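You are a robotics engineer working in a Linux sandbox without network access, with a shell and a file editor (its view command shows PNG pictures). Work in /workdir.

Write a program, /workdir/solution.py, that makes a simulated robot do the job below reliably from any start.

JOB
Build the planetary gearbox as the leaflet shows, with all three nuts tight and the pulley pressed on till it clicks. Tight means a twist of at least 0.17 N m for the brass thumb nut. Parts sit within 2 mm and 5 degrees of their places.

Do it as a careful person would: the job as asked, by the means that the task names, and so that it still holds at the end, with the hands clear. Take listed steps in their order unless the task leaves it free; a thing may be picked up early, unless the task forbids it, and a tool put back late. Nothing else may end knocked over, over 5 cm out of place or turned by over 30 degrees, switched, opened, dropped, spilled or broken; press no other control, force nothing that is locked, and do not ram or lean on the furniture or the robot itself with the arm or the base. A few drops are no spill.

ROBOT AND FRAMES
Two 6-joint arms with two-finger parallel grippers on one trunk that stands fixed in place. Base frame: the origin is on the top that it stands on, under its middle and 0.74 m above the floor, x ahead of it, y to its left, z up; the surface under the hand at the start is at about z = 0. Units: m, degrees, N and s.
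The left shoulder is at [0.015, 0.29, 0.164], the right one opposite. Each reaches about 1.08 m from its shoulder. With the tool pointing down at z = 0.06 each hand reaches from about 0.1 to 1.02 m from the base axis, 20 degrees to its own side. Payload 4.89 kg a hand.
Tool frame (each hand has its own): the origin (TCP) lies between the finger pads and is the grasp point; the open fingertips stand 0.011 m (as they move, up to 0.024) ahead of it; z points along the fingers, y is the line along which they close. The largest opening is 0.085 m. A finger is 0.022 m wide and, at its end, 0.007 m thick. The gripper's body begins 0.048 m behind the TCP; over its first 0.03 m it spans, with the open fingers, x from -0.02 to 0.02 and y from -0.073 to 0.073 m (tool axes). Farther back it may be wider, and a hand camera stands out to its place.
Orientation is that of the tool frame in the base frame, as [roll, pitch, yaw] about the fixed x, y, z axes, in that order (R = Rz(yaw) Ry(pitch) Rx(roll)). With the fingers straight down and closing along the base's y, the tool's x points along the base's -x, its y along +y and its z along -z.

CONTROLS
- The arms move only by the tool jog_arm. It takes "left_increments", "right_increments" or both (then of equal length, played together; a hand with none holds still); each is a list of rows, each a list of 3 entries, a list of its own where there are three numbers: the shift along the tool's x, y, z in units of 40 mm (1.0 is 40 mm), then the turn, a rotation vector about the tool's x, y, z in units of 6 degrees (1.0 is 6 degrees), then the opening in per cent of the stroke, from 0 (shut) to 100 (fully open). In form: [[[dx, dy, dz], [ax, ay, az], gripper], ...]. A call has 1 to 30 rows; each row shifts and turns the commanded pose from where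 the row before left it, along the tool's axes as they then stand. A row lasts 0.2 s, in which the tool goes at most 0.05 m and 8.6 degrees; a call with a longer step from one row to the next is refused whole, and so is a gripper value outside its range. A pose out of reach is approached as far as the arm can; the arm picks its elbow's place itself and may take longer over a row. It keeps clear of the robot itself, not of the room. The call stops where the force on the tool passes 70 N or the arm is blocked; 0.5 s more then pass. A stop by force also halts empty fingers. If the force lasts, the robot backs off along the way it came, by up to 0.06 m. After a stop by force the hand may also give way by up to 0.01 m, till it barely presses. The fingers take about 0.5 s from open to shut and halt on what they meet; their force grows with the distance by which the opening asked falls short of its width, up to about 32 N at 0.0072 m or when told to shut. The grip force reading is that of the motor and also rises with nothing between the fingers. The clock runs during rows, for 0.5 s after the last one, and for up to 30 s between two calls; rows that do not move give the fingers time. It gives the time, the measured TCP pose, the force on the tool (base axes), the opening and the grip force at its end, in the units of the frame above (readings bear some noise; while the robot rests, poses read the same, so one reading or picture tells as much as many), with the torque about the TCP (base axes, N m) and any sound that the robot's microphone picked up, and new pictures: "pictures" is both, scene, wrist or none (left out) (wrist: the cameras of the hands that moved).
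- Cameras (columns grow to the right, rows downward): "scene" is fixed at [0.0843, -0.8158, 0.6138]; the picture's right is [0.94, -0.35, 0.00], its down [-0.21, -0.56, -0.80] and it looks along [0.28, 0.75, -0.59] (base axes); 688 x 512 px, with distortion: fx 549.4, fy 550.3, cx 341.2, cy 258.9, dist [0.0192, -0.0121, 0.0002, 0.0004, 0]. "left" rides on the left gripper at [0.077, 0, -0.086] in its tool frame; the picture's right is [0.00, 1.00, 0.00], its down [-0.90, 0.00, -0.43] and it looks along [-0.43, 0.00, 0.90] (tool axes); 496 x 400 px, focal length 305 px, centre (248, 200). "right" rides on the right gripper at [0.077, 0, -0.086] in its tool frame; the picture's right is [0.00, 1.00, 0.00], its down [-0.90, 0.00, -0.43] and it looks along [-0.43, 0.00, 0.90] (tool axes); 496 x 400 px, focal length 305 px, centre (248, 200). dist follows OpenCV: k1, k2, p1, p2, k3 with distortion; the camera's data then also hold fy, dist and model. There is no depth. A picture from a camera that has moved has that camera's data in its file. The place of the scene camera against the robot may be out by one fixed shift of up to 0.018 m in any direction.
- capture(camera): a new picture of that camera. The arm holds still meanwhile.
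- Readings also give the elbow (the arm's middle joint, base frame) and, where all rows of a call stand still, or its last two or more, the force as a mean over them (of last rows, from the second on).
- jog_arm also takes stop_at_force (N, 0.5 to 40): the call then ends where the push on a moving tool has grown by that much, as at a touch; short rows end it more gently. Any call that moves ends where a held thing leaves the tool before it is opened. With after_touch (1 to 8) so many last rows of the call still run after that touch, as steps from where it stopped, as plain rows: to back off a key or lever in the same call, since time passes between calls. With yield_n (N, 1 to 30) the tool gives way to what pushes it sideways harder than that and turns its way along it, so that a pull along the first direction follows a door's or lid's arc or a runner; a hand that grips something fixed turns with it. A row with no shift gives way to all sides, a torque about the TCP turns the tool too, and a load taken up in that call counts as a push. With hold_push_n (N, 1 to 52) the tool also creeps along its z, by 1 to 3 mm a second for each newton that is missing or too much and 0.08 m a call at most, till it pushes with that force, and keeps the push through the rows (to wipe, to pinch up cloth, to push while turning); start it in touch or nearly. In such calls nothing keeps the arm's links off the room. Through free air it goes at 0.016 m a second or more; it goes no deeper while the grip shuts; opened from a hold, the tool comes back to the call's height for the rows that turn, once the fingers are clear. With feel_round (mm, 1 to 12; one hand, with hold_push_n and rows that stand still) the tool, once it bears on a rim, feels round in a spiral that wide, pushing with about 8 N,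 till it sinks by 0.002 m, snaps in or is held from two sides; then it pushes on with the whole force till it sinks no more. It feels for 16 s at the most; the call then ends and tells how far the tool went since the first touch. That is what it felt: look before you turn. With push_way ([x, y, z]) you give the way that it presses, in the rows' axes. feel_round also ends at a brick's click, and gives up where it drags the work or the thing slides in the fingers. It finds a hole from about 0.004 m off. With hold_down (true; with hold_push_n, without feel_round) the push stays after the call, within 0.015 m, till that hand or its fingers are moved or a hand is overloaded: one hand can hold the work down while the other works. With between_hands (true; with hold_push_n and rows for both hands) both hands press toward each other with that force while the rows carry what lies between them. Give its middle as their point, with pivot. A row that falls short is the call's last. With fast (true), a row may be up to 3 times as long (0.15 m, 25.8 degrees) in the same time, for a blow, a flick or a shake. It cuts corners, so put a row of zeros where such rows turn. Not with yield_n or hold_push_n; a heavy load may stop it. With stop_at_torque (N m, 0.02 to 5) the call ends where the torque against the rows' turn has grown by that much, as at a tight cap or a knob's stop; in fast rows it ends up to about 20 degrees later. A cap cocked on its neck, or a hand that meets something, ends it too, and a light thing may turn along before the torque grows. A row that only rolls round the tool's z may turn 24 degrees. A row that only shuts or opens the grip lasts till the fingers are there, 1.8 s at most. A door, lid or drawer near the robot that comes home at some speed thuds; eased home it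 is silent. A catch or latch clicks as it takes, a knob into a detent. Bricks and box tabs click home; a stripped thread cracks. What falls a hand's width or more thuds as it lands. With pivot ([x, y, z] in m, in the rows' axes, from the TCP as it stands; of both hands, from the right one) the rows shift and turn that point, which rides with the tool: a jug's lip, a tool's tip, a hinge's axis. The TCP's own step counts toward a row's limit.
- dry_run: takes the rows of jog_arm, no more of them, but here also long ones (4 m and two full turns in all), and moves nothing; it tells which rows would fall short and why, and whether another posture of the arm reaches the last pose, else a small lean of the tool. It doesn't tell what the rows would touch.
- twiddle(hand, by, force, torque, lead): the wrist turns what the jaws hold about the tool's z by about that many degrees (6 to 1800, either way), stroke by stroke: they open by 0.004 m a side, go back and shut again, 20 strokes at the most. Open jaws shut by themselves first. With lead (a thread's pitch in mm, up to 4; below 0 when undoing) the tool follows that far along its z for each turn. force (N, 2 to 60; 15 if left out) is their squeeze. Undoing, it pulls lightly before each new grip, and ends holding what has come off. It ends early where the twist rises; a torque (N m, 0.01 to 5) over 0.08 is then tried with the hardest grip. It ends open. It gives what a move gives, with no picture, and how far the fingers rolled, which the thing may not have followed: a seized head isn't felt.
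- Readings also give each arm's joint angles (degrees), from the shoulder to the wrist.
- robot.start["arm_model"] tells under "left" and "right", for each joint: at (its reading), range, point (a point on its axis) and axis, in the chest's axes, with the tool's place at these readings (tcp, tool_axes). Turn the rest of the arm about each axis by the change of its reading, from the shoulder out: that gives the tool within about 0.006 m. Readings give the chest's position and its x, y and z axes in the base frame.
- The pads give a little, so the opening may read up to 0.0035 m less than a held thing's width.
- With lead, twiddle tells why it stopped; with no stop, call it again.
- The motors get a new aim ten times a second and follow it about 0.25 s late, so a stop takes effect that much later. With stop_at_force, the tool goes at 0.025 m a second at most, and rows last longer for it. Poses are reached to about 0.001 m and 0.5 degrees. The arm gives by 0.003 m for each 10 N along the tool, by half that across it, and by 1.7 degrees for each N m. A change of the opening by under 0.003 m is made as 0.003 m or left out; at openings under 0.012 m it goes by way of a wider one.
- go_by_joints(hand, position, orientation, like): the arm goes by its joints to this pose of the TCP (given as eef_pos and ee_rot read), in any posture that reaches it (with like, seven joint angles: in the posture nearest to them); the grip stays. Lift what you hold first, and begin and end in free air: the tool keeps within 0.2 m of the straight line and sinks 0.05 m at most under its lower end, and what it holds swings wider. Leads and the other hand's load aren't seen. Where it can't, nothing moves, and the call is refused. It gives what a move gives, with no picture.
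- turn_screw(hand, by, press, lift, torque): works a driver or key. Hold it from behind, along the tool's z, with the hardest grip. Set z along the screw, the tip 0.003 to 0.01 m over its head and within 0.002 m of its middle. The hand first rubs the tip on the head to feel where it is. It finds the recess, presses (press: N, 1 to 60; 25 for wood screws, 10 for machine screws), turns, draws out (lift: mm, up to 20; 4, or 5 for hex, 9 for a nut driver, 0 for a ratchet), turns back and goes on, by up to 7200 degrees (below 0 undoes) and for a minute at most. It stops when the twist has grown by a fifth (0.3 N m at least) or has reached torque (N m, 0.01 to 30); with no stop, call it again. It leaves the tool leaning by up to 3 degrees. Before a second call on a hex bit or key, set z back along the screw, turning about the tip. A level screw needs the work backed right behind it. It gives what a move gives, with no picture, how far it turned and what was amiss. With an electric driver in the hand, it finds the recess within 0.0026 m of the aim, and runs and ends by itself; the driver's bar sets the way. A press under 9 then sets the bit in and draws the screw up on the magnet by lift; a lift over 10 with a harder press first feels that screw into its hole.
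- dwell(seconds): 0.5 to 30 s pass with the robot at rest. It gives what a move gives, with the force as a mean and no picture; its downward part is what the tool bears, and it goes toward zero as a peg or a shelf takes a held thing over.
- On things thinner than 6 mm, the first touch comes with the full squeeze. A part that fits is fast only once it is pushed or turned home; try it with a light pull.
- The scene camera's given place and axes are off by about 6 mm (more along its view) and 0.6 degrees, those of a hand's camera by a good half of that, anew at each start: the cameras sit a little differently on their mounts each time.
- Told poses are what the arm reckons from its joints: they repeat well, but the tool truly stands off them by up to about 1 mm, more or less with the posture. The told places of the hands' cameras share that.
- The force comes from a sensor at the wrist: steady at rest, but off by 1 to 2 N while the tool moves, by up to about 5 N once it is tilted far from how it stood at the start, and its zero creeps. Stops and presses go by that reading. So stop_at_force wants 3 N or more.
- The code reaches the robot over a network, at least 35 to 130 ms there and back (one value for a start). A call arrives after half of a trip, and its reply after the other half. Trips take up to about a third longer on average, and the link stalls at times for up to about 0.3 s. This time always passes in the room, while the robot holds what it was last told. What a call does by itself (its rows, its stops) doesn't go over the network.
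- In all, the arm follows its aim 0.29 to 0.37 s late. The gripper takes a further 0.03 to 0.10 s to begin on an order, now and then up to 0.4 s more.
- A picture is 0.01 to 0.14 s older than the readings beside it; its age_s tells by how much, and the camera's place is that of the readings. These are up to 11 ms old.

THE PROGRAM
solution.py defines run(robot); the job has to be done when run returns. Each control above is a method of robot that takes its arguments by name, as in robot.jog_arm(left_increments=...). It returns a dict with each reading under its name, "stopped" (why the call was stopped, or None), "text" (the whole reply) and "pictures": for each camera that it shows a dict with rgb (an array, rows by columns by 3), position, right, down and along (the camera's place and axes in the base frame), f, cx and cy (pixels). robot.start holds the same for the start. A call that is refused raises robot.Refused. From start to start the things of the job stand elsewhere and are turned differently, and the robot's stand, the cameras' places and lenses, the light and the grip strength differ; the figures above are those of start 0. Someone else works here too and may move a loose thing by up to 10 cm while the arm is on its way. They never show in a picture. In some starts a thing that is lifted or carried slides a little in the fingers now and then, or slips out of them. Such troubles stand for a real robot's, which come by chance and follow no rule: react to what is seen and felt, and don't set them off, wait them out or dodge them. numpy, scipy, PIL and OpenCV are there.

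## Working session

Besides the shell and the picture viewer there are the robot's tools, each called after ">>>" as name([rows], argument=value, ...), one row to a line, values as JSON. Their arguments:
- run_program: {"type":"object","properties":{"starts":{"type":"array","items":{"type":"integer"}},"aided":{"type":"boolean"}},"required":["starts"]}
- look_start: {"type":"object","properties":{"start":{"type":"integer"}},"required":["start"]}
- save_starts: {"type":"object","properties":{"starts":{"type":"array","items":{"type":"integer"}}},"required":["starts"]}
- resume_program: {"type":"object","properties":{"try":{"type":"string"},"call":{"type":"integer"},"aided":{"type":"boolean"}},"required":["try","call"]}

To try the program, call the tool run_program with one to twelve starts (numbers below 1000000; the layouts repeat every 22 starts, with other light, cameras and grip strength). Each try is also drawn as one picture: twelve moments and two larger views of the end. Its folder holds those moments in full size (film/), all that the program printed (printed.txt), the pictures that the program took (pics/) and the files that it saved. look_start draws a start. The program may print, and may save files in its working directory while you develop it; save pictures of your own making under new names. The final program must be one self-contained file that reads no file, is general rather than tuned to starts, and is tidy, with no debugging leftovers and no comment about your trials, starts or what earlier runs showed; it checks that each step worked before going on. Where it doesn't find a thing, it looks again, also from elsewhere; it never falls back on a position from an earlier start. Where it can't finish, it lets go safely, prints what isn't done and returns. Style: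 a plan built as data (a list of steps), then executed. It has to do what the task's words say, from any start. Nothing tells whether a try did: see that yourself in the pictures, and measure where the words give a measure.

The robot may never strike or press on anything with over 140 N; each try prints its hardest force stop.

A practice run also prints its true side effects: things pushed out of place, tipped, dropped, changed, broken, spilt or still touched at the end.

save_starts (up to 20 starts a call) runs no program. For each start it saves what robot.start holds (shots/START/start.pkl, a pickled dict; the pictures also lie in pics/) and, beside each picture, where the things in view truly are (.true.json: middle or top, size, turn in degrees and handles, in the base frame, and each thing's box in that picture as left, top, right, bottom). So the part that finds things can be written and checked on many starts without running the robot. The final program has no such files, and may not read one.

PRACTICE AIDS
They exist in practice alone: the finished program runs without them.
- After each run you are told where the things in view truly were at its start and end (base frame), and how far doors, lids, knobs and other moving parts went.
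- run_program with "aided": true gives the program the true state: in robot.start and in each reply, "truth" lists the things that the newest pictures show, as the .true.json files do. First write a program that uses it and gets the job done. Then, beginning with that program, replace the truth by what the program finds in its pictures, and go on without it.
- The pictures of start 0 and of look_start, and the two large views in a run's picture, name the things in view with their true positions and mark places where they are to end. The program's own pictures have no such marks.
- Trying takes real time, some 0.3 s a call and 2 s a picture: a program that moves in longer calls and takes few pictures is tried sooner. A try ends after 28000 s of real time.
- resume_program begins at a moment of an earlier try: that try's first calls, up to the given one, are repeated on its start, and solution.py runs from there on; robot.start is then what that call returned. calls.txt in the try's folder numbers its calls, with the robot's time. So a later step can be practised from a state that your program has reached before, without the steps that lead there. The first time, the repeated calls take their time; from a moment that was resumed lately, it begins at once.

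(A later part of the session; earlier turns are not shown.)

View /workdir/runs/011_start17/film.png

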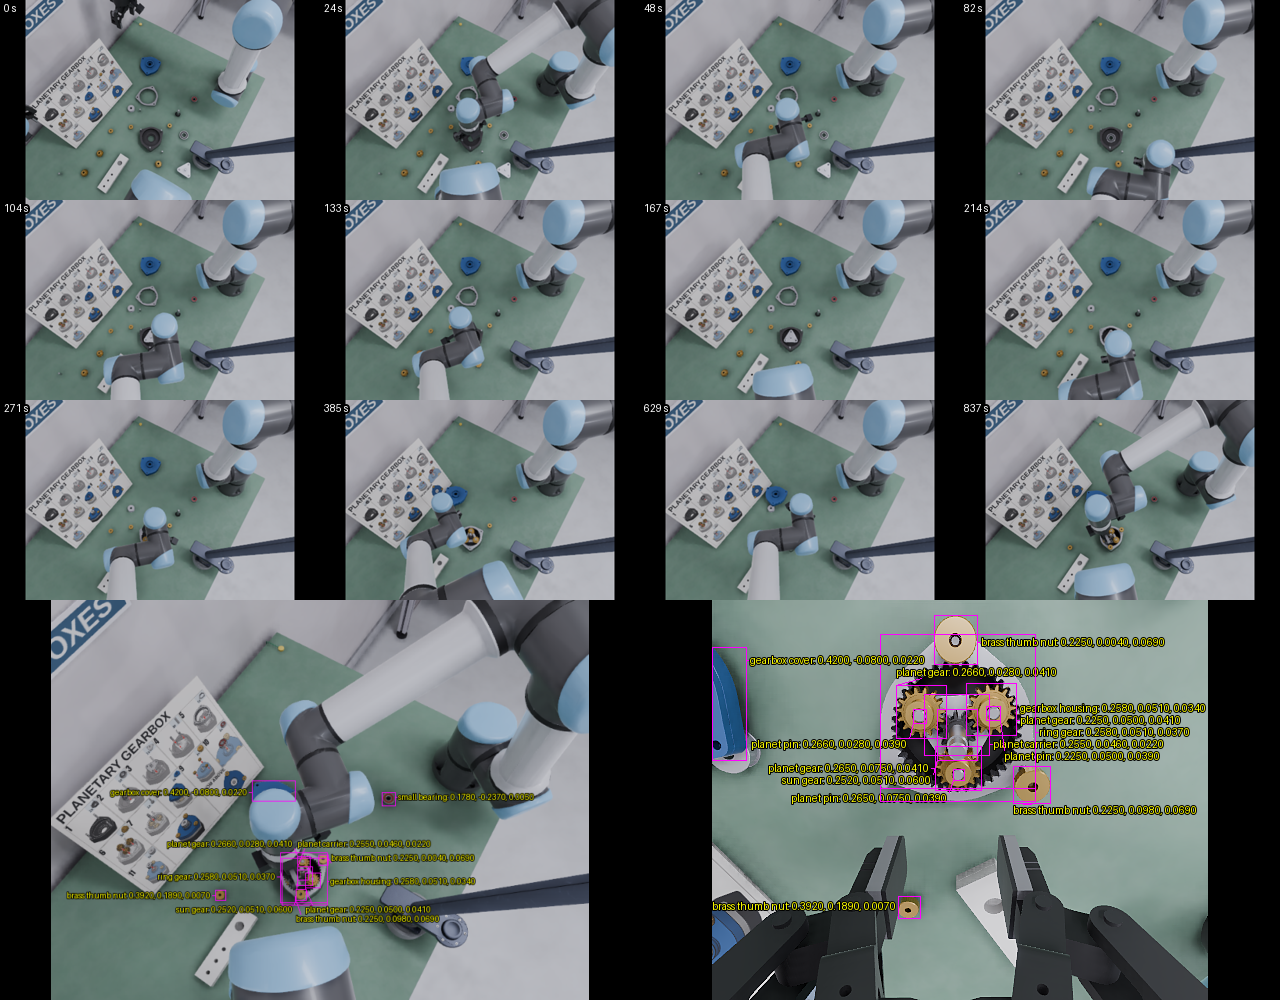

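```bash
cd /workdir && cat runs/010_start17/log.txt | cut -c1-260; cat runs/011_start17/log.txt | cut -c1-330; ls start0/pics; cat shots/0/*.true.json shots/0/pics/*.true.json 2>/dev/null | head -c 3500; ls shots/0 shots/0/*
```

```text
right (254.02 50.60 0.00 | r0.0 p0.0 y-90.9) (79.26 3.21 -91.30 | r-25.0 p0.3 y90.1)
left (254.17 50.26 0.00 | r0.0 p0.0 y-90.9) (77.86 -1.53 -92.11 | r-25.4 p0.3 y90.3)
===== 0 large bearing call 22 t 49.4
table (130.03 -46.08 0.00 | r0.0 p0.0 y-63.1) truth (130.00 -45.00 0.00 | r0.0 p0.0 y-62.0) score 0.86
grip 42.0 24.3 [0.3 0.4 0.1] err (-0.57 -0.50 -0.69 | r-0.1 p0.1 y-0.1)
held (0.01 -0.19 30.87 | r-0.3 p1.1 y177.4) was (0.51 0.45 29.80 | r-0.1 p0.1 y177.4) score 0.78 F [0.8 0.  0. ] [0.01 0.12 0.01]
assembly by housing (253.97 50.23 0.00 | r0.0 p0.0 y-90.8) moved (0.03 -0.20 0.00 | r0.0 p0.0 y0.2) score 0.66
above err [ 0.25 -0.11  0.53] F [ 0.4 -0.3 -0.2]
down part at (0.28 0.31 6.93 | r0.1 p-0.0 y32.9) seat [0.  0.  7.2] F [-0.7  0.5  4.1] T [0.02 0.07 0.01] gap 42.0 []
placed (-0.07 0.13 7.50 | r0.0 p0.0 y33.0) wanted (-0.00 0.00 6.93 | r0.0 p0.0 y33.0) score 0.90 truth ([0.254, 0.051, 0.014], [0.008, 0.02], -57.0, 0) housing ([0.259, 0.051, 0.034], [0.0, 0.069], -91.0, 0)
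===== 1 carrier call 37 t 72.8
table (47.14 92.42 0.00 | r0.0 p0.0 y-0.9) truth (47.12 92.70 0.00 | r0.0 p0.0 y-1.0) score 0.71
grip 10.0 23.3 [-0.1  0.   0.8] err (0.13 -0.42 -0.70 | r-0.1 p-0.2 y0.1)
held (-0.34 -0.40 57.35 | r-0.1 p-0.5 y111.8) was (0.06 0.32 56.40 | r0.1 p-0.2 y111.4) score 0.61 F [ 0.5 -0.3 -1. ] [0.03 0.07 0.  ]
assembly by housing (254.00 50.61 0.00 | r0.0 p0.0 y-90.8) moved (-0.38 0.02 0.00 | r0.0 p0.0 y0.0) score 0.67
above err [ 0.07 -0.45  0.95] F [-0.1 -0.4 -0.6]
down part at (0.61 0.42 0.05 | r0.0 p-0.1 y120.0) seat [0. 0. 0.] F [ 0.4 -0.3  0.5] T [0.04 0.06 0.01] gap 10.0 ["stopped in row 17 (left hand): the force on the tool changed by as much as was asked; the commanded pose now lies on the row's line, as far along
placed (0.05 -0.18 2.01 | r0.0 p0.0 y120.3) wanted (-0.00 0.00 0.05 | r0.0 p0.0 y120.0) score 0.72 truth ([0.257, 0.045, 0.022], [0.001, 0.043], 30.0, 0) housing ([0.259, 0.051, 0.034], [0.0, 0.069], -91.0, 0)
===== 2 pin call 52 t 95.3
table (174.66 77.50 0.00 | r0.0 p0.0 y137.0) truth (175.00 78.00 0.00 | r0.0 p0.0 y137.0) score 0.54
grip 8.0 24.2 [ 0.  -0.4  0.1] err (-0.00 0.11 -0.12 | r0.0 p-0.1 y0.2)
held (-0.89 -0.53 38.87 | r-0.2 p-0.2 y22.0) was (0.07 -0.11 38.80 | r0.0 p0.1 y22.0) score 0.57 F [ 0.9 -0.1  0.1] [0.01 0.13 0.02]
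assembly by housing (253.91 50.16 0.00 | r0.0 p0.0 y-90.7) moved (0.46 -0.09 0.00 | r0.0 p0.0 y0.0) score 0.65
carrier (-0.19 0.26 0.00 | r0.0 p0.0 y0.3)
above err [-0.24 -0.2  -0.37] F [0.9 0.  0.6]
down part at (23.66 14.58 22.53 | r0.0 p0.2 y-171.5) seat [23.4 13.5 23. ] F [ 1.  -1.2  5.2] T [-0.06  0.09  0.01] gap 8.0 []
placed (23.45 14.56 23.46 | r0.0 p0.0 y-171.7) wanted (23.11 13.90 22.53 | r0.0 p0.0 y-171.7) score 0.39 truth ([0.268, 0.028, 0.039], [0.024, 0.054], 98.0, 0) housing ([0.259, 0.051, 0.034], [0.0, 0.069], -91.0, 0)
===== 3 pin call 67 t 115.3
table (506.83 397.11 0.00 | r0.0 p0.0 y-118.1) truth (507.00 397.00 0.00 | r0.0 p0.0 y-118.0) score 0.53
grip 8.0 23.7 [ 0.9 -0.3  0.7] err (-0.38 -0.41 0.78 | r0.1 p0.2 y0.1)
held (-0.82 0.50 37.93 | r0.0 p0.0 y-48.5) was (0.25 0.48 37.90 | r0.1 p-0.2 y-48.5) score 0.22 F [ 0.5 -0.3  0.3] [0.04 0.08 0.02]
assembly by housing (253.96 50.13 0.00 | r0.0 p0.0 y-91.0) moved (0.03 0.05 0.00 | r0.0 p0.0 y-0.2) score 0.62
carrier (-0.24 0.54 0.00 | r0.0 p0.0 y1.4)
above err [-0.28  1.09 -0.33] F [ 0.1 -0.4 -0.4]
down part at (-24.16 13.54 22.77 | r0.2 p0.1 y-160.9) seat [-23.4  13.5  23. ] F [ 0.1 -0.3  1.6] T [0.02 0.   0.01] gap 8.0 ["stopped in row 9 (left hand): the force on the tool changed by as much as was asked; the commanded pose now lies on the row's line, a
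placed (-24.30 13.29 22.26 | r0.0 p0.0 y-160.6) wanted (-23.95 13.46 22.77 | r0.0 p0.0 y-160.6) score 0.73 truth ([0.267, 0.075, 0.039], [0.024, 0.054], 109.0, 0) housing ([0.259, 0.051, 0.034], [0.0, 0.069], -91.0, 0)
===== 4 pin call 82 t 140.2
table (375.76 -38.71 0.00 | r0.0 p0.0 y116.0) truth (376.00 -38.00 0.00 | r0.0 p0.0 y116.0) score 0.54
grip 8.0 23.2 [ 0.5 -0.6 -0.3] err (0.26 0.05 -0.42 | r0.0 p0.2 y0.3)
held (-0.76 -0.02 39.05 | r0.1 p-0.1 y21.5) was (-0.39 -0.05 39.10 | r-0.1 p-0.2 y21.5) score 0.63 F [-0.3 -0.2  0. ] [ 0.03 -0.05  0.01]
assembly by housing (254.05 50.02 0.00 | r0.0 p0.0 y-91.0) moved (0.10 0.09 0.00 | r0.0 p0.0 y-0.0) score 0.61
carrier (-0.21 -0.07 0.00 | r0.0 p0.0 y1.5)
above err [ 0.18  0.6  -0.05] F [0.6 0.1 0. ]
down part at (0.21 -26.79 23.35 | r0.0 p0.0 y-111.7) seat [ -0. -27.  23.] F [ 0.2 -0.5  1.5] T [0.06 0.03 0.01] gap 8.0 ["stopped in row 9 (left hand): the force on the tool changed by as much as was asked; the commanded pose now lies on the row's line, as fa
placed (-0.02 -27.08 23.45 | r0.0 p0.0 y-111.5) wanted (0.51 -27.06 23.35 | r0.0 p0.0 y-111.5) score 0.46 truth ([0.227, 0.051, 0.039], [0.024, 0.054], 157.0, 0) housing ([0.259, 0.051, 0.034], [0.0, 0.069], -91.0, 0)
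===== 5 ring gear call 97 t 161.9
table (386.28 -124.20 0.00 | r0.0 p0.0 y-172.0) truth (386.21 -123.36 0.00 | r0.0 p0.0 y-172.0) score 0.70
grip 23.2 23.8 [-0.2  2.2 -0.2] err (1.90 -0.43 1.67 | r0.0 p0.2 y-0.0)
held (-2.18 50.92 26.53 | r0.6 p-0.6 y-0.2) was (-2.03 51.33 25.69 | r-0.0 p-0.2 y0.0) score 0.68 F [-0.7 -0.1 -4.5] [ 0.01 -0.29  0.  ]
assembly by housing (254.11 50.59 0.00 | r0.0 p0.0 y-90.7) moved (-0.57 0.05 0.00 | r0.0 p0.0 y0.3) score 0.75
above err [-3.26 -0.76 -1.12] F [-0.4 -0.5 -4.1]
down part at (0.71 -3.31 68.47 | r-0.1 p-0.0 y0.1) seat [ 0.  0. 29.] F [-0.1 -0.3 -2.9] T [ 0.09 -0.17  0.01] gap 23.2 ["stopped in row 4 (right hand): the force on the tool changed by as much as was asked; the commanded pose now lies on the row's line, as fa
feel part at (0.31 -0.33 29.75 | r-0.2 p-0.6 y-0.6) seat [ 0.  0. 29.] F [-0.4  0.3 -2.3] T [ 0.   -0.09 -0.04] gap 23.2 ['the right tool went since the first touch: [0.0028, 0.0003, -0.0389]', 'stopped in row 3 (right hand): it sank and bears again, or is hel
down part at (0.17 -0.18 29.66 | r-0.1 p-0.5 y-0.6) seat [ 0.  0. 29.] F [-2.1 -1.6  4.4] T [-0.02 -0.11  0.03] gap 22.8 []
placed (-0.00 -0.01 29.31 | r0.0 p0.0 y-0.1) wanted (0.00 0.00 29.66 | r0.0 p0.0 y0.0) score 0.71 truth ([0.259, 0.05, 0.037], [0.03, 0.044], -91.0, 0) housing ([0.259, 0.051, 0.034], [0.0, 0.069], -91.0, 0)
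===== 6 planet gear call 116 t 197.3
table (162.48 131.30 0.00 | r0.0 p0.0 y-30.5) truth (162.00 132.00 0.00 | r0.0 p0.0 y-30.0) score 0.62
grip 17.2 24.1 [-0.4  0.4  0.3] err (1.33 0.06 -0.11 | r0.1 p0.1 y-0.0)
held (-2.18 -0.09 39.63 | r0.2 p0.7 y164.4) was (-1.40 0.00 39.20 | r0.1 p0.1 y164.6) score 0.60 F [ 0.5 -0.1 -0.8] [0.01 0.08 0.01]
assembly by ring gear (254.03 50.43 0.00 | r0.0 p0.0 y-90.6) moved (0.16 -0.07 0.00 | r0.0 p0.0 y0.1) score 0.73
above err [-0.88  0.57 -1.53] F [ 0.5 -0.2 -0.4]
down part at (23.25 13.43 29.17 | r-0.2 p0.2 y51.2) seat [23.4 13.5 30. ] F [ 1.  -1.1  0.4] T [-0.01  0.03  0.02] gap 17.2 ["stopped in row 20 (left hand): the force on the tool changed by as much as was asked; the commanded pose now lies on the row's line, a
placed (22.30 12.97 31.67 | r0.0 p0.0 y50.8) wanted (22.99 14.16 29.17 | r0.0 p0.0 y51.1) score 0.63 truth ([0.267, 0.028, 0.041], [0.03, 0.052], -39.0, 0) housing ([0.259, 0.051, 0.034], [0.0, 0.069], -91.0, 0)
===== 7 planet gear call 133 t 227.8
table (421.42 338.83 0.00 | r0.0 p0.0 y-93.7) truth (421.00 339.00 0.00 | r0.0 p0.0 y-94.0) score 0.56
grip 17.6 23.4 [ 0.2 -0.3  0.7] err (0.49 0.24 0.39 | r0.0 p0.2 y0.2)
held (-1.65 -0.15 39.22 | r1.0 p-0.3 y-78.6) was (-0.63 -0.24 38.70 | r0.2 p-0.0 y-79.1) score 0.63 F [ 0.5 -0.1 -0.7] [0.02 0.08 0.02]
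assembly by ring gear (254.04 50.58 0.00 | r0.0 p0.0 y-90.5) moved (-0.15 0.00 0.00 | r0.0 p0.0 y0.1) score 0.70
above err [-0.58  0.62  0.38] F [ 0.9 -0.7 -1.2]
down part at (-24.63 12.79 29.48 | r-0.1 p0.2 y50.6) seat [-23.4  13.5  30. ] F [ 0.9 -0.8  1.1] T [0.   0.01 0.01] gap 17.6 ["stopped in row 20 (left hand): the force on the tool changed by as much as was asked; the commanded pose now lies on the row's line, 
placed (-24.04 12.22 31.12 | r0.0 p0.0 y48.8) wanted (-23.81 12.73 29.48 | r0.0 p0.0 y50.7) score 0.62 truth ([0.266, 0.075, 0.041], [0.03, 0.052], -41.0, 0) housing ([0.259, 0.051, 0.034], [0.0, 0.069], -91.0, 0)
===== 8 planet gear call 148 t 251.9
table (416.58 235.29 0.00 | r0.0 p0.0 y66.3) truth (416.00 235.00 0.00 | r0.0 p0.0 y66.0) score 0.58
grip 17.2 23.8 [ 0.1 -0.4  0. ] err (0.26 0.48 1.09 | r0.1 p0.3 y-0.0)
held (-0.70 -0.16 38.29 | r-0.3 p0.2 y105.1) was (-0.46 -0.41 38.00 | r-0.3 p0.2 y104.7) score 0.57 F [ 0.7 -0.2 -0.4] [0.02 0.11 0.02]
assembly by ring gear (254.04 50.72 0.00 | r0.0 p0.0 y-90.2) moved (-0.15 0.00 0.00 | r0.0 p0.0 y0.3) score 0.70
above err [-0.43  1.1   0.21] F [ 0.9 -0.6 -0.4]
down part at (0.39 -27.55 30.31 | r0.2 p0.1 y171.9) seat [ -0. -27.  30.] F [ 1.4 -0.8  0.8] T [0.01 0.13 0.03] gap 17.2 ["stopped in row 20 (left hand): the force on the tool changed by as much as was asked; the commanded pose now lies on the row's line, as f
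placed (0.27 -27.38 29.93 | r0.0 p0.0 y172.0) wanted (0.51 -27.00 30.31 | r0.0 p0.0 y172.1) score 0.61 truth ([0.226, 0.051, 0.041], [0.03, 0.052], 82.0, 0) housing ([0.259, 0.051, 0.034], [0.0, 0.069], -91.0, 0)
===== 9 sun gear call 163 t 275.1
table (208.79 -123.00 0.00 | r0.0 p0.0 y76.9) truth (208.00 -123.00 0.00 | r0.0 p0.0 y77.0) score 0.63
grip 12.0 23.4 [-0.4  0.1 -0.1] err (-0.92 0.12 -0.00 | r0.1 p-0.4 y0.1)
held (2.72 0.54 51.76 | r0.1 p-0.0 y143.7) was (1.28 -0.04 51.69 | r0.3 p-0.3 y144.0) score 0.42 F [ 0.  -0.3 -1.1] [ 0.04 -0.01  0.  ]
assembly by ring gear (253.89 51.71 0.00 | r0.0 p0.0 y-90.5) moved (-0.98 -0.15 0.00 | r0.0 p0.0 y-0.3) score 0.75
above err [0.68 0.51 1.54] F [ 0.  -0.3  2.3]
down part at (-0.89 1.12 46.43 | r-0.3 p-0.0 y-173.2) seat [ 0.  0. 30.] F [0.2 0.4 0.1] T [ 0.01 -0.02  0.01] gap 11.6 ["stopped in row 4 (right hand): the force on the tool changed by as much as was asked; the commanded pose now lies on the row's line, as fa
feel part at (-0.96 0.68 35.75 | r0.1 p0.2 y-173.2) seat [ 0.  0. 30.] F [-0.3  0.1  0.4] T [ 0.04 -0.04  0.  ] gap 11.6 ['the right tool went since the first touch: [-0.0004, 0.0004, -0.0105]', 'stopped in row 3 (right hand): it sank and bears again, or is he
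down part at (-1.24 0.82 35.14 | r0.1 p0.1 y-173.2) seat [ 0.  0. 30.] F [ 0.   0.4 -1. ] T [ 0.04 -0.06  0.  ] gap 11.6 ["stopped in row 5 (right hand): the force on the tool changed by as much as was asked; the commanded pose now lies on the row's line, as f
placed (0.93 0.18 33.56 | r0.0 p0.0 y-174.7) wanted (0.00 0.00 35.14 | r0.0 p0.0 y-173.2) score 0.63 truth ([0.254, 0.051, 0.06], [0.03, 0.089], 95.0, 0) housing ([0.259, 0.051, 0.034], [0.0, 0.069], -91.0, 0)
===== 10 cover call 182 t 309.2
table (478.30 -285.94 0.00 | r0.0 p0.0 y136.8) truth (478.89 -284.83 0.00 | r0.0 p0.0 y137.0) score 0.75
grip 41.6 23.5 [ 0.2 -0.3 -0.6] err (0.29 0.55 -0.69 | r0.3 p0.0 y0.0)
held (-2.67 1.40 42.64 | r-0.5 p0.3 y45.8) was (-0.29 -0.32 42.70 | r-0.2 p0.2 y44.3) score 0.07 F [ 0.2 -0.3 -1. ] [0.03 0.02 0.01]
assembly by ring gear (254.30 51.59 0.00 | r0.0 p0.0 y-90.2) moved (0.11 0.41 0.00 | r0.0 p0.0 y0.3) score 0.85
above err [ 0.1   0.17 -0.36] F [-0.6  0.  -0.4]
down part at (-0.10 0.66 70.33 | r0.4 p0.5 y-120.0) seat [ 0.  0. 44.] F [-0.1  0.2  0. ] T [-0.01 -0.01  0.01] gap 0.0 ["stopped in row 18 (right hand): the force on the tool changed by as much as was asked; the commanded pose now lies on the row's line, as far along as the tool got"]
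feel part at (0.98 0.78 70.25 | r-0.1 p0.4 y-119.9) seat [ 0.  0. 44.] F [-0.3  2.1  5.9] T [0.02 0.03 0.  ] gap 0.0 ['the right tool went since the first touch: [0.0, -0.0014, 0.0001]']
down part at (1.45 0.79 70.16 | r-0.4 p0.2 y-119.9) seat [ 0.  0. 44.] F [-0.3  1.1  1.3] T [ 0.   -0.05  0.01] gap 0.0 ["stopped in row 4 (right hand): the force on the tool changed by as much as was asked; the commanded pose now lies on the row's line, as far along as the tool got"]
placed (-0.24 -0.64 70.56 | r0.0 p0.0 y-120.7) wanted (0.00 0.00 70.16 | r0.0 p0.0 y-120.0) score 0.19 truth ([0.436, -0.099, 0.021], [-0.005, 0.047], 141.0, 9) housing ([0.259, 0.051, 0.034], [0.0, 0.069], -91.0, 0)
===== 11 thumb nut call 199 t 352.5
table (436.91 122.96 0.00 | r0.0 p0.0 y-42.8) truth (436.00 123.00 0.00 | r0.0 p0.0 y-42.0) score 0.76
grip 0.0 19.8 [ 0.4 -0.2  0.1] err (0.10 0.22 1.52 | r0.1 p0.3 y-0.0)
held (-0.25 -0.17 28.40 | r0.2 p0.2 y-160.1) was (-0.25 -0.17 28.40 | r0.2 p0.2 y-160.1) score 0.00 F [ 0.  -0.1 -0.1] [0.01 0.01 0.01]
assembly by cover (253.77 51.41 0.00 | r0.0 p0.0 y-89.3) moved (0.18 -0.53 0.00 | r0.0 p0.0 y0.9) score 0.30
above err [ 0.49  0.33 -1.3 ] F [ 0.3 -0.2  0.4]
down part at (-0.87 54.10 64.60 | r-0.2 p0.3 y70.0) seat [ 0. 54. 62.] F [ 1.2 -0.4  1.1] T [0.05 0.14 0.01] gap 0.0 ["stopped in row 8 (left hand): the force on the tool changed by as much as was asked; the commanded pose now lies on the row's line, as far along as the tool got"]
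twiddle t=377.3 part at (-0.87 54.10 64.60 | r-0.2 p0.3 y70.0) seat [ 0. 54. 62.] F [ 0.9 -0.3  0.8] T [0.05 0.12 0.01] gap 0.0 ['fingers rolled: 0.0', 'strokes: 0', 'stopped: the jaws are shut, and hold nothing']
placed (-0.00 54.46 65.12 | r0.0 p0.0 y70.0) wanted (0.00 54.00 64.60 | r0.0 p0.0 y70.0) score 0.08 truth ([0.366, 0.056, 0.007], [0.0, 0.014], -95.0, 0) housing ([0.259, 0.051, 0.034], [0.0, 0.069], -91.0, 0)
===== 12 thumb nut call 217 t 381.4
table (366.77 55.30 0.00 | r0.0 p0.0 y-94.1) truth (366.00 56.00 0.00 | r0.0 p0.0 y-95.0) score 0.77
grip 21.2 23.2 [0.2 0.  0.8] err (-0.07 -0.08 0.02 | r-0.1 p0.0 y0.0)
held (0.13 -0.24 30.36 | r-0.9 p-0.0 y-105.4) was (0.07 0.03 29.90 | r-0.0 p0.1 y-105.4) score 0.75 F [ 0.3 -0.3  0. ] [0.05 0.05 0.02]
assembly by cover (253.99 50.55 0.00 | r0.0 p0.0 y-90.1) moved (0.86 0.21 0.00 | r0.0 p0.0 y-0.8) score 0.31
above err [-0.24 -0.07 -0.16] F [ 0.9 -0.3 -0.5]
down part at (-46.47 -27.07 67.54 | r0.1 p0.1 y-44.8) seat [-46.8 -27.   62. ] F [0.7 0.1 0.5] T [0.01 0.1  0.03] gap 21.2 ["stopped in row 5 (left hand): the force on the tool changed by as much as was asked; the commanded pose now lies on the row's line, as far along as the tool got"]
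twiddle t=456.6 part at (-46.66 -26.27 65.44 | r-0.2 p0.9 y-175.2) seat [-46.8 -27.   62. ] F [0.9 0.2 0.3] T [-0.02  0.12 -0.01] gap 32.800000000000004 ['fingers rolled: 1030.0', 'strokes: 7']
twiddle t=515.8 part at (-47.15 -27.55 63.24 | r0.5 p0.3 y-175.2) seat [-46.8 -27.   62. ] F [ 0.4 -0.2  0.5] T [0.02 0.07 0.  ] gap 32.800000000000004 ['fingers rolled: 900.0', 'strokes: 6']
twiddle t=549.1 part at (-46.86 -28.33 62.04 | r-0.3 p-0.3 y12.4) seat [-46.8 -27.   62. ] F [0.3 0.2 0. ] T [-0.02  0.04 -0.01] gap 32.800000000000004 ['fingers rolled: 228.0', 'strokes: 4', 'stopped: the twist at the wrist rose to the torque asked for']
placed (-47.08 -28.39 63.10 | r0.0 p0.0 y-45.0) wanted (-46.77 -27.00 62.04 | r0.0 p0.0 y-45.0) score 0.71 truth ([0.225, 0.098, 0.069], [0.062, 0.076], -135.0, 0) housing ([0.258, 0.052, 0.034], [0.0, 0.069], -90.0, 0)
===== 13 thumb nut call 235 t 553.7
table (211.70 -49.86 0.00 | r0.0 p0.0 y3.8) truth (211.00 -49.00 0.00 | r0.0 p0.0 y3.0) score 0.80
grip 22.0 24.1 [ 0.8 -0.5  0. ] err (-0.75 0.17 -0.28 | r0.0 p0.0 y-0.0)
held (-0.17 -0.14 30.74 | r0.5 p-0.2 y89.0) was (0.75 -0.17 30.20 | r0.0 p0.0 y89.0) score 0.79 F [ 0.4 -0.6 -0.2] [0.08 0.06 0.02]
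assembly by cover (253.90 50.42 0.00 | r0.0 p0.0 y-90.3) moved (0.13 -0.09 0.00 | r0.0 p0.0 y-0.2) score 0.27
above err [ 0.45 -0.08 -0.44] F [ 0.5 -0.4  0.1]
down part at (47.07 -27.35 68.06 | r-0.2 p-0.1 y61.3) seat [ 46.8 -27.   62. ] F [0.  0.2 0.1] T [-0.05  0.04  0.  ] gap 22.0 ["stopped in row 4 (left hand): the force on the tool changed by as much as was asked; the commanded pose now lies on the row's line, as far along as the tool got"]
twiddle t=629.1 part at (47.08 -27.67 64.26 | r-0.3 p-0.9 y-19.1) seat [ 46.8 -27.   62. ] F [ 0.9 -0.4 -0.1] T [0.04 0.14 0.  ] gap 32.800000000000004 ['fingers rolled: 980.0', 'strokes: 6']
twiddle t=688.3 part at (46.83 -28.00 60.86 | r-0.3 p0.0 y-19.1) seat [ 46.8 -27.   62. ] F [ 0.6 -0.2  0.2] T [0.04 0.1  0.01] gap 34.0 ['fingers rolled: 900.0', 'strokes: 6']
twiddle t=756.5 part at (47.31 -28.01 58.96 | r0.7 p-0.0 y-140.6) seat [ 46.8 -27.   62. ] F [ 0.9 -0.5  0. ] T [0.07 0.14 0.01] gap 33.6 ['fingers rolled: 442.0', 'strokes: 8', 'stopped: the twist at the wrist rose to the torque asked for']
placed (46.88 -27.83 61.28 | r0.0 p0.0 y61.0) wanted (46.77 -27.00 58.96 | r0.0 p0.0 y61.0) score 0.73 truth ([0.225, 0.004, 0.069], [0.062, 0.076], -35.0, 0) housing ([0.258, 0.051, 0.034], [0.0, 0.069], -90.0, 0)
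===== 14 small bearing call 253 t 760.4
table (177.67 -237.87 0.00 | r0.0 p0.0 y142.8) truth (178.00 -237.00 0.00 | r0.0 p0.0 y142.0) score 0.81
grip 0.0 18.5 [ 0.1  0.1 -0.7] err (-13.03 -0.00 -37.00 | r0.4 p0.2 y0.2)
held (15.75 1.73 66.50 | r-0.4 p0.2 y58.5) was (12.80 0.42 66.44 | r-0.4 p0.2 y58.5) score 0.07 F [ 0.1 -0.3 -1.3] [ 0.05  0.01 -0.01]
assembly by cover (253.47 50.30 0.00 | r0.0 p0.0 y-90.8) moved (0.12 -0.43 0.00 | r0.0 p0.0 y-0.5) score 0.29
above err [13.68  5.53 34.6 ] F [-0.1  0.1 -0.1]
down part at (-4.53 13.17 98.06 | r0.7 p0.0 y-89.3) seat [ 0.  0. 67.] F [-0.4  0.4 -0.2] T [-0.07 -0.06  0.01] gap 0.0 []
feel part at (-3.64 13.39 17.66 | r0.7 p0.0 y-89.3) seat [ 0.  0. 67.] F [ 0.   0.  -0.2] T [-0.01 -0.01  0.  ] gap 0.0 []
down part at (-3.74 13.58 63.96 | r0.7 p0.0 y-89.3) seat [ 0.  0. 67.] F [-0.2  0.  -0.8] T [ 0.   -0.04 -0.02] gap 0.0 []
placed (-0.19 0.27 65.41 | r0.0 p0.0 y-89.0) wanted (0.00 -0.00 63.96 | r0.0 p0.0 y-89.0) score 0.32 truth ([0.178, -0.237, 0.005], [0.0, 0.01], 142.0, 0) housing ([0.258, 0.051, 0.034], [0.0, 0.069], -90.0, 0)
===== 15 pulley call 273 t 810.2
table (421.03 -24.02 0.00 | r0.0 p0.0 y0.4) truth (421.00 -24.00 0.00 | r0.0 p0.0 y0.0) score 0.66
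grip 56.0 2.0 [ 2.3 -1.4  4. ] err (-0.65 -0.05 -0.40 | r-0.3 p-0.2 y-0.3)
held (2.71 0.93 24.87 | r-0.4 p-0.0 y-146.2) was (0.73 -0.08 24.90 | r-0.4 p0.0 y-146.2) score 0.17 F [-0.1  0.  -0.7] [-0.01 -0.02  0.  ]
assembly by cover (254.31 50.28 0.00 | r0.0 p0.0 y-90.6) moved (0.01 0.84 0.00 | r0.0 p0.0 y0.2) score 0.21
above err [-0.4  -0.13  0.43] F [-0.3 -0.2 -0.5]
down part at (-0.05 -0.56 87.83 | r0.2 p0.0 y115.9) seat [ 0.  0. 77.] F [-0.1 -0.8  0.6] T [ 0.08 -0.01  0.  ] gap 0.0 ["stopped in row 6 (right hand): the force on the tool changed by as much as was asked; the commanded pose now lies on the row's line, as far along as the tool got"]
press part at (-1.25 -0.27 88.03 | r0.2 p0.0 y115.9) seat [ 0.  0. 77.] F [ 0.  -0.4  0.8] T [ 0.1  -0.05 -0.02] gap 0.0 ["stopped in row 14 (right hand): the force on the tool changed by as much as was asked; the commanded pose now lies on the row's line, as far along as the tool got"]
placed (0.13 -0.11 87.88 | r0.0 p0.0 y116.0) wanted (0.00 -0.00 88.03 | r0.0 p0.0 y116.0) score 0.23 truth None housing ([0.258, 0.051, 0.034], [0.0, 0.069], -90.0, 0)
000_left.json
000_left.png
000_right.json
000_right.png
000_scene.json
000_scene.png
{"time_s": 0.0, "things": [{"name": "gearbox housing", "centre": [0.398, -0.022, 0.034], "size": [0.111, 0.113, 0.069], "yaw": 30.0, "tilt": 0, "foot_top_z": [0.0, 0.069], "box": [72, 0, 171, 48]}, {"name": "large bearing", "centre": [0.121, 0.098, 0.006], "size": [0.042, 0.042, 0.012], "yaw": 155.0, "tilt": 0, "foot_top_z": [0.0, 0.012]}, {"name": "planet carrier", "centre": [0.177, 0.305, 0.021], "size": [0.065, 0.058, 0.042], "yaw": -98.0, "tilt": 0, "foot_top_z": [0.0, 0.042]}, {"name": "planet pin", "centre": [0.21, -0.041, 0.015], "size": [0.008, 0.008, 0.03], "yaw": 167.0, "tilt": 0, "foot_top_z":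 [0.0, 0.03]}, {"name": "planet gear", "centre": [0.477, 0.209, 0.011], "size": [0.033, 0.033, 0.022], "yaw": -79.0, "tilt": 0, "foot_top_z": [0.0, 0.022], "box": [320, 45, 350, 76]}, {"name": "planet pin", "centre": [0.431, 0.266, 0.015], "size": [0.008, 0.008, 0.03], "yaw": 112.0, "tilt": 0, "foot_top_z": [0.0, 0.03], "box": [385, 8, 404, 20]}, {"name": "planet gear", "centre": [0.404, 0.32, 0.011], "size": [0.033, 0.033, 0.022], "yaw": -21.0, "tilt": 0, "foot_top_z": [0.0, 0.022], "box": [433, 0, 452, 5]}, {"name": "planet pin", "centre": [0.2, 0.023, 0.015], "size": [0.008, 0.008, 0.03], "yaw": -6.0, "tilt": 0, "foot_top_z": [0.0, 0.03]}, {"name": "planet gear", "centre": [0.227, 0.168, 0.011], "size": [0.033, 0.033, 0.022], "yaw": 109.0, "tilt": 0, "foot_top_z": [0.0, 0.022]}, {"name": "ring gear", "centre": [0.357, -0.177, 0.007], "size": [0.111, 0.113, 0.014], "yaw": -84.0, "tilt": 0, "foot_top_z": [0.0, 0.014]}, {"name": "sun gear", "centre": [0.2, -0.088, 0.03], "size": [0.027, 0.027, 0.059], "yaw": -136.0, "tilt": 0, "foot_top_z": [0.0, 0.059]}, {"name": "gearbox cover", "centre": [0.318, -0.314, 0.014], "size": [0.111, 0.113, 0.028], "yaw": -87.0, "tilt": 0, "foot_top_z": [0.0, 0.028]}, {"name": "small bearing", "centre": [0.48, -0.313, 0.005], "size": [0.032, 0.032, 0.01], "yaw": -20.0, "tilt": 0, "foot_top_z": [0.0, 0.01]}, {"name": "brass thumb nut", "centre": [0.215, -0.387, 0.007], "size": [0.022, 0.022, 0.014], "yaw": -3.0, "tilt": 0, "foot_top_z": [0.0, 0.014]}, {"name": "brass thumb nut", "centre": [0.274, -0.456, 0.007], "size": [0.022, 0.022, 0.014], "yaw": -38.0, "tilt": 0, "foot_top_z": [0.0, 0.014]}, {"name": "brass thumb nut", "centre": [0.254, -0.152, 0.007], "size": [0.022, 0.022, 0.014], "yaw": 53.0, "tilt": 0, "foot_top_z": [0.0, 0.014]}]}{"time_s":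 0.0, "things": [{"name": "gearbox housing", "centre": [0.398, -0.022, 0.034], "size": [0.111, 0.113, 0.069], "yaw": 30.0, "tilt": 0, "foot_top_z": [0.0, 0.069], "box": [414, 0, 496, 97]}, {"name": "large bearing", "centre": [0.121, 0.098, 0.006], "size": [0.042, 0.042, 0.012], "yaw": 155.0, "tilt": 0, "foot_top_z": [0.0, 0.012]}, {"name": "planet carrier", "centre": [0.177, 0.305, 0.021], "size": [0.065, 0.058, 0.042], "yaw": -98.0, "tilt": 0, "foot_top_z": [0.0, 0.042]}, {"name": "planet pin", "centre": [0.21, -0.041, 0.015], "size": [0.008, 0.008, 0.03], "yaw": 167.0, "tilt": 0, "foot_top_z": [0.0, 0.03]}, {"name": "planet gear", "centre": [0.477, 0.209, 0.011], "size": [0.033, 0.033, 0.022], "yaw": -79.0, "tilt": 0, "foot_top_z": [0.0, 0.022]}, {"name": "planet pin", "centre": [0.431, 0.266, 0.015], "size": [0.008, 0.008, 0.03], "yaw": 112.0, "tilt": 0, "foot_top_z": [0.0, 0.03]}, {"name": "planet gear", "centre": [0.404, 0.32, 0.011], "size": [0.033, 0.033, 0.022], "yaw": -21.0, "tilt": 0, "foot_top_z": [0.0, 0.022]}, {"name": "planet pin", "centre": [0.2, 0.0shots/0/start.pkl

shots/0:
pics
start.pkl

shots/0/pics:
000_left.json
000_left.png
000_left.true.json
000_right.json
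000_right.png
000_right.true.json
000_scene.json
000_scene.png
000_scene.true.json
```

```bash
cd /workdir && sed -n 178,200p runs/011_start17/calls.txt | cut -c1-260; python3 -c "
import pickle,numpy as np
s=pickle.load(open('shots/0/start.pkl','rb'))
np.set_printoptions(precision=4,suppress=True)
for k,v in s['arm_model']['left'].items(): print(k,v)
for k,v in s['arm_model']['right'].items(): print(k,v)
print(s.keys()); print(s['text'][:1500])
"
```

```text
178 305.1 s jog_arm
179 306.2 s jog_arm
180 307.3 s jog_arm
181 308.2 s jog_arm
182 309.2 s jog_arm
183 312.5 s jog_arm
184 313.4 s jog_arm
185 314.8 s jog_arm
186 315.9 s jog_arm
187 317.7 s jog_arm
188 318.6 s jog_arm
189 319.9 s jog_arm
190 321.9 s jog_arm
191 322.8 s jog_arm
192 325.0 s jog_arm
193 329.2 s jog_arm
194 346.6 s jog_arm
195 348.0 s jog_arm
196 349.4 s jog_arm
197 350.5 s jog_arm
198 351.4 s jog_arm
199 352.5 s jog_arm
200 353.6 s jog_arm
at [19.06, 10.08, 0.0, 83.57, 93.63, 89.99, 19.13]
range [[-170.0, 170.0], [-95.0, 112.0], [0.0, 0.0], [2.0, 164.0], [-66.0, 273.0], [-170.0, 170.0], [-175.0, 175.0]]
point [[0.06, 0.42, 0.0], [0.0149, 0.2896, 0.0], [0.0149, 0.2896, 0.0], [0.128, 0.3891, 0.4185], [0.4978, 0.2613, 0.3935], [0.4563, 0.1413, 0.3935], [0.5508, 0.1086, 0.2935]]
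axis [[0.0, 0.0, -1.0], [0.3266, 0.9452, 0.0], [0.0, 0.0, 0.0], [0.3266, 0.9452, 0.0], [-0.3266, -0.9452, 0.0], [0.9452, -0.3266, -0.0002], [0.0003, 0.0001, 1.0]]
slides [False, False, False, False, False, False, False]
tcp [0.5507, 0.1086, 0.1515]
tool_axes [[-1.0, -0.0012, 0.0003], [-0.0012, 1.0, -0.0001], [-0.0003, -0.0001, -1.0]]
at [3.59, -5.49, 0.0, 103.84, 98.32, 90.0, 3.6]
range [[-170.0, 170.0], [-95.0, 112.0], [0.0, 0.0], [2.0, 164.0], [-66.0, 273.0], [-170.0, 170.0], [-175.0, 175.0]]
point [[0.06, -0.42, 0.0], [0.0513, -0.2823, 0.0], [0.0513, -0.2823, 0.0], [0.019, -0.4156, 0.4231], [0.4061, -0.3912, 0.3661], [0.3981, -0.2645, 0.3661], [0.4979, -0.2582, 0.266]]
axis [[0.0, 0.0, 1.0], [-0.0627, 0.998, 0.0], [0.0, 0.0, 0.0], [-0.0627, 0.998, 0.0], [0.0627, -0.998, 0.0], [-0.998, -0.0627, 0.0006], [-0.0006, 0.0, -1.0]]
slides [False, False, False, False, False, False, False]
tcp [0.4978, -0.2582, 0.124]
tool_axes [[-1.0, 0.0, 0.0006], [0.0, 1.0, 0.0], [-0.0006, 0.0, -1.0]]
dict_keys(['stopped', 'text', 'time_s', 'left_eef_pos', 'left_ee_rot', 'left_wrist_force', 'left_wrist_torque', 'left_grip_width', 'left_grasp_force', 'left_joint angles', 'left_elbow', 'right_eef_pos', 'right_ee_rot', 'right_wrist_force', 'right_wrist_torque', 'right_grip_width', 'right_grasp_force', 'right_joint angles', 'right_elbow', 'chest position', 'chest axes', 'pictures', 'arm_model'])
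time_s: 0.0
left_eef_pos: [0.5511, 0.1087, 0.3153]
left_ee_rot: [-180.0, 0.0, -179.9]
left_wrist_force: [0.0, 0.0, 0.0]
left_wrist_torque: [0.0, 0.0, 0.0]
left_grip_width: 0.0853
left_grasp_force: 0.1
left_joint angles: [19.1, 10.1, 0.0, 83.6, 93.6, 90.0, 19.1]
left_elbow: [0.128, 0.3891, 0.5821]
right_eef_pos: [0.4979, -0.2582, 0.2883]
right_ee_rot: [180.0, 0.0, 180.0]
right_wrist_force: [0.0, 0.0, 0.0]
right_wrist_torque: [0.0, 0.0, 0.0]
right_grip_width: 0.0853
right_grasp_force: 0.0
right_joint angles: [3.6, -5.5, 0.0, 103.8, 98.3, 90.0, 3.6]
right_elbow: [0.0188, -0.4157, 0.5872]
chest position: [-0.0001, -0.0001, 0.164]
chest axes: [[1.0, 0.0, 0.0], [0.0, 1.0, 0.0], [0.0, 0.0, 1.0]]
```

```bash
cd /workdir && cat dev/geo.py dev/ba1.py; cat montage.py
```

```text
# development tool: parametric part models, fitted to close pictures (mm)
import numpy as np, cv2
from scipy.spatial.transform import Rotation as Rot
from scipy.optimize import least_squares
def circle(r,c=(0,0),n=None):
    a=np.linspace(0,2*np.pi,n or 48,endpoint=False); d=np.c_[np.cos(a),np.sin(a)]
    return np.array(c)+r*d, d
def three(r): return [(r*np.cos(a),r*np.sin(a)) for a in np.radians([90,210,330])]
def lobed(R,r,a):
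    # hull of a disc R and three discs a at radius r
    if R<r*.5+a: be=np.radians(60)
    else: be=np.arccos((R-a)/r)
    P=[];N=[]
    for t in np.radians([90,210,330]):
        c=r*np.array([np.cos(t),np.sin(t)])
        u=lambda x:np.c_[np.cos(x),np.sin(x)]
        d=u(t+np.linspace(-be,be,7)); P.append(c+a*d); N.append(d)
        if be==np.radians(60):
            c2=r*u(t+2*np.pi/3)[0]; d=u(t+be)[0]; s=np.linspace(0,1,18)[1:-1,None]; P.append(c+a*d+(c2-c)*s); N.append(np.tile(d,(16,1))); continue
        s=np.linspace(0,1,10)[1:-1,None]
        d=u(t+be)[0]; P.append((c+a*d)*(1-s)+R*d*s); N.append(np.tile(d,(8,1)))
        d=u(t+np.linspace(be,2*np.pi/3-be,6)); P.append(R*d); N.append(d)
        d=u(t+2*np.pi/3-be)[0]; c2=r*u(t+2*np.pi/3)[0]; P.append((c2+a*d)*s+R*d*(1-s)); N.append(np.tile(d,(8,1)))
    return np.vstack(P),np.vstack(N)
G=dict(R=51.,r=54.,a=8.5,hH=29,hcav=42.5,hfloor=13.5,hseat=21.5,hseatz=7.3,hhole=15.,stud=2.8,studz=69,
 gH=14,ghole=3.3,gin=42,cH=17,cboss=21,cT=28,cseat=16.3,cseatz=22,chole=7.5,cshole=3.3,
 kr=27,ka=9,kz0=22,kz1=30,kT=42,kstub=4.5,khole=4.2,kshaft=10,
 LR=21,Lr=10,LH=12,Ls1=18,Ls0=13,SR=16,Sr=6,SH=10,Ss1=13.3,Ss0=8.7,
 pr=4,pH=30,plH=22,plhub=9,plhole=4.2,plz=12,plR=13,nR=11,nH=14,nz=5,ncol=6,nhole=3,
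 uR=17,uH=16,uhole=5,ucore=15,uf=1.2,sH=59,stip=5,sz=46,sshaft=6,sg=13,sR=10)
def solids(n,g):
    g=type('g',(),g)
    if n=='gearbox housing': return [(1,lobed(g.R,g.r,g.a),0,g.hH)]+[(1,circle(g.stud,c,16),g.hH,g.studz) for c in three(g.r)]+[(0,circle(g.hcav,n=90),g.hfloor,g.hH),(0,circle(g.hseat),g.hseatz,g.hfloor),(0,circle(g.hhole),0,g.hseatz)]
    if n=='ring gear': return [(1,lobed(g.R,g.r,g.a),0,g.gH)]+[(0,circle(g.ghole,c,16),0,g.gH) for c in three(g.r)]
    if n=='gearbox cover': return [(1,lobed(g.R,g.r,g.a),0,g.cH),(1,circle(g.cboss),g.cH,g.cT),(0,circle(g.cseat),g.cseatz,g.cT),(0,circle(g.chole),0,g.cseatz)]+[(0,circle(g.cshole,c,16),0,g.cH) for c in three(g.r)]
    if n=='planet carrier': return [(1,lobed(0,g.kr,g.ka),g.kz0,g.kz1),(1,circle(g.kshaft),0,g.kz0),(1,circle(g.kstub,n=20),g.kz1,g.kT)]+[(0,circle(g.khole,c,20),g.kz0,g.kz1) for c in three(g.kr)]
    if n=='large bearing': return [(1,circle(g.LR),0,g.LH),(0,circle(g.Lr),0,g.LH),(2,circle(g.Ls1),g.LH,g.LH),(2,circle(g.Ls0),g.LH,g.LH)]
    if n=='small bearing': return [(1,circle(g.SR),0,g.SH),(0,circle(g.Sr),0,g.SH),(2,circle(g.Ss1),g.SH,g.SH),(2,circle(g.Ss0),g.SH,g.SH)]
    if n=='planet pin': return [(1,circle(g.pr,n=24),0,g.pH)]
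    if n=='planet gear': return [(3,circle(g.plR),0,g.plz),(1,circle(g.plhub),g.plz,g.plH),(0,circle(g.plhole,n=24),0,g.plH)]
    if n=='brass thumb nut': return [(1,circle(g.ncol),0,g.nz),(1,circle(g.nR),g.nz,g.nH),(0,circle(g.nhole,n=24),0,g.nH)]
    if n=='belt pulley': return [(1,circle(g.uR),0,g.uf),(3,circle(g.ucore),g.uf,g.uH-g.uf),(1,circle(g.uR),g.uH-g.uf,g.uH),(0,circle(g.uhole,n=24),0,g.uH)]
    if n=='sun gear': return [(3,circle(g.sR),0,g.sg),(1,circle(g.sshaft,n=24),g.sg,g.sz),(1,circle(g.stip,n=24),g.sz,g.sH)]
def inside(S,X):
    out=np.zeros(X.shape[:-1],bool)
    for k,(P,N),z0,z1 in S:
        if k==2: continue
        m=(X[...,2]>z0)&(X[...,2]<z1)
        m[m]=((X[m][:,:2]@N.T-(P*N).sum(1))<0).all(1)
        out=(out|m) if k else (out&~m)
    return out
def edges(S):
    X=[];N=[];K=[]
    for k,(P,n),z0,z1 in S:
        if k==3: continue
        for z in ([z1] if k==2 else [z0,z1]):
            X.append(np.c_[P,np.full(len(P),z)]); N.append(np.c_[n,np.zeros(len(P))]); K+= [k]*len(P)
    return np.vstack(X),np.vstack(N),np.array(K)
def visible(S,eye):
    X,N,K=edges(S); Z=np.array([0,0,1.])
    cnt=sum(inside(S,X+.15*(a*N+b*Z)).astype(int) for a in(-1,1) for b in(-1,1))
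    d=eye-X; d/=np.linalg.norm(d,axis=1)[:,None]
    t=np.geomspace(.6,70,40)
    return ((cnt%2==1)|(K==2))&~inside(S,X[:,None]+t[:,None]*d[:,None]).any(1)
def profile(img,uv,n,L):
    s=np.arange(-L-1,L+1.01,.25); t=np.c_[-n[:,1],n[:,0]]; acc=0
    for o in(-1,0,1):
        q=(uv[:,None]+s[:,None]*n[:,None]+o*t[:,None]).astype(np.float32)
        acc=acc+cv2.remap(img,q[...,0],q[...,1],cv2.INTER_CUBIC)/3
    g=np.linalg.norm(acc[:,6:]-acc[:,:-6],axis=2); s=s[3:-3]
    pk=(g[:,1:-1]>=g[:,:-2])&(g[:,1:-1]>g[:,2:])
    sc=g[:,1:-1]*pk*np.exp(-.5*(s[1:-1]/(L*.7))**2); i=sc.argmax(1)+1; r=np.arange(len(i))
    a,b,c=g[r,i-1],g[r,i],g[r,i+1]
    return s[i]+.125*(a-c)/np.minimum(a-2*b+c,-1e-6), b*pk[r,i-1]
import sys,pickle; sys.path+=['dev','.']
from geo import *
from montage import montage
d=pickle.load(open('runs/006_start10/close.pkl','rb'))
left=['planet carrier','large bearing','planet pin','ring gear','gearbox housing']
names=list(dict.fromkeys(n for n,k in d)); gk=list(G)
fixed=dict(studz=69,gH=14,cT=28,kT=42,LH=12,SH=10,pH=30,plH=22,nH=14,uH=16,sH=59,kr=27,LR=21,SR=16,uR=17)
def unpack(x):
    g=dict(zip(gk,np.array([G[k] for k in gk])+x[:len(gk)])); o=len(gk)
    return g,x[o:o+14].reshape(2,7),x[o+14:o+14+3*len(names)].reshape(-1,3),x[o+14+3*len(names):].reshape(-1,3)
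keys=list(d)
def cam(key,u):
    p=d[key]; c=u[1][0 if key[0] in left else 1]
    R=np.c_[p['right'],p['down'],p['along']]; R=Rot.from_matrix(R).as_matrix()
    C=p['position']*1000+R@c[:3]+u[3][keys.index(key)]; R=R@Rot.from_rotvec(c[3:6],degrees=True).as_matrix()
    q=u[2][names.index(key[0])]; Q=Rot.from_euler('z',p['t']['yaw']+q[2],degrees=True).as_matrix(); o=np.r_[np.array(p['t']['centre'][:2])*1000+q[:2],0]
    if key[0] in('gearbox housing','ring gear','gearbox cover'): o=o-Q@[0,5.7,0]
    if key[0]=='planet carrier': Q=Q@np.diag([-1,-1,1.]); o=o-Q@[0,6.7,0]
    return Q.T@(C-o),Q.T@R,p['f']+c[6]
def proj(X,c):
    v=(X-c[0])@c[1]; return v[:,:2]/v[:,2:]*c[2]+[247.5,199.5]
x=np.zeros(len(gk)+14+3*len(names)+3*len(keys))
imgs={k:np.sqrt(d[k]['rgb'].astype(np.float32)/255)*255 for k in keys}
def draw(u,fn):
    ims=[]
    for key in [k for k in keys if k[1]==(2 if k[0]!='planet carrier' else 1)]:
        S=solids(key[0],u[0]); c=cam(key,u); X,N,K=edges(S); v=visible(S,c[0]); uv=proj(X[v],c)
        m=(uv.max(0)+uv.min(0))/2; r=(uv.max(0)-uv.min(0)).max()/2+14; s=165/r
        M=np.array([[-s,0,165+s*m[0]],[0,-s,165+s*m[1]]]); im=cv2.warpAffine(imgs[key][...,::-1].astype(np.uint8),M,(330,330),flags=cv2.INTER_CUBIC)
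        for q in uv@M[:,:2].T+M[:,2]: cv2.circle(im,tuple(np.round(q).astype(int)),1,(0,0,255),-1)
        ims.append(im)
    cv2.imwrite(fn,montage(ims,4))
if __name__=='__main__':
  for L in (7,5,4,3,2,2,1.5):
    u=unpack(x); obs={}
    for key in keys:
        S=solids(key[0],u[0]); c=cam(key,u); X,N,K=edges(S); v=visible(S,c[0])
        uv=proj(X[v],c); t=proj(X[v]+np.cross([0,0,1],N[v])*.1,c)-uv; n=np.c_[t[:,1],-t[:,0]]/np.linalg.norm(t,axis=1)[:,None]
        o,st=profile(imgs[key],uv,n,L); obs[key]=(v,uv+o[:,None]*n,n,np.minimum(st/25,1))
    def res(x):
        u=unpack(x); E={n:edges(solids(n,u[0]))[0] for n in names}
        r=[((proj(E[k[0]][v],cam(k,u))-q)*n).sum(1)*w for k,(v,q,n,w) in obs.items()]
        gw=np.array([30 if k in fixed else (.3 if L<4.5 else 10) for k in gk])
        r=np.concatenate(r); s=L/4; r=np.sign(r)*np.sqrt(s*s*np.log1p((r/s)**2))
        return np.concatenate([r,x[:len(gk)]*gw,(u[1]*[.1,.1,.1,1,1,1,10]).ravel(),(u[2]*[1,1,.3]).ravel(),u[3].ravel()*3])
    x=least_squares(res,x,max_nfev=5).x
  u=unpack(x); print({k:round(float(v),2) for k,v in u[0].items()}); print(u[1].round(2)); print(dict(zip(names,u[2].round(1).tolist()))); print(u[3].std(0))
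  draw(u,'v/a.png'); pickle.dump(x,open('dev/x1.pkl','wb'))
import sys, cv2, numpy as np
def montage(ims, cols, scale=1.0):
    ims=[cv2.resize(i,None,fx=scale,fy=scale,interpolation=cv2.INTER_CUBIC if scale>1 else cv2.INTER_AREA) if scale!=1 else i for i in ims]
    h=max(i.shape[0] for i in ims); w=max(i.shape[1] for i in ims)
    rows=(len(ims)+cols-1)//cols
    out=np.zeros((rows*h,cols*w,3),np.uint8)
    for k,i in enumerate(ims):
        r,c=divmod(k,cols); out[r*h:r*h+i.shape[0],c*w:c*w+i.shape[1]]=i
    return out
if __name__=='__main__':
    out,cols,scale=sys.argv[1],int(sys.argv[2]),float(sys.argv[3])
    cv2.imwrite(out,montage([cv2.imread(f) for f in sys.argv[4:]],cols,scale))
```

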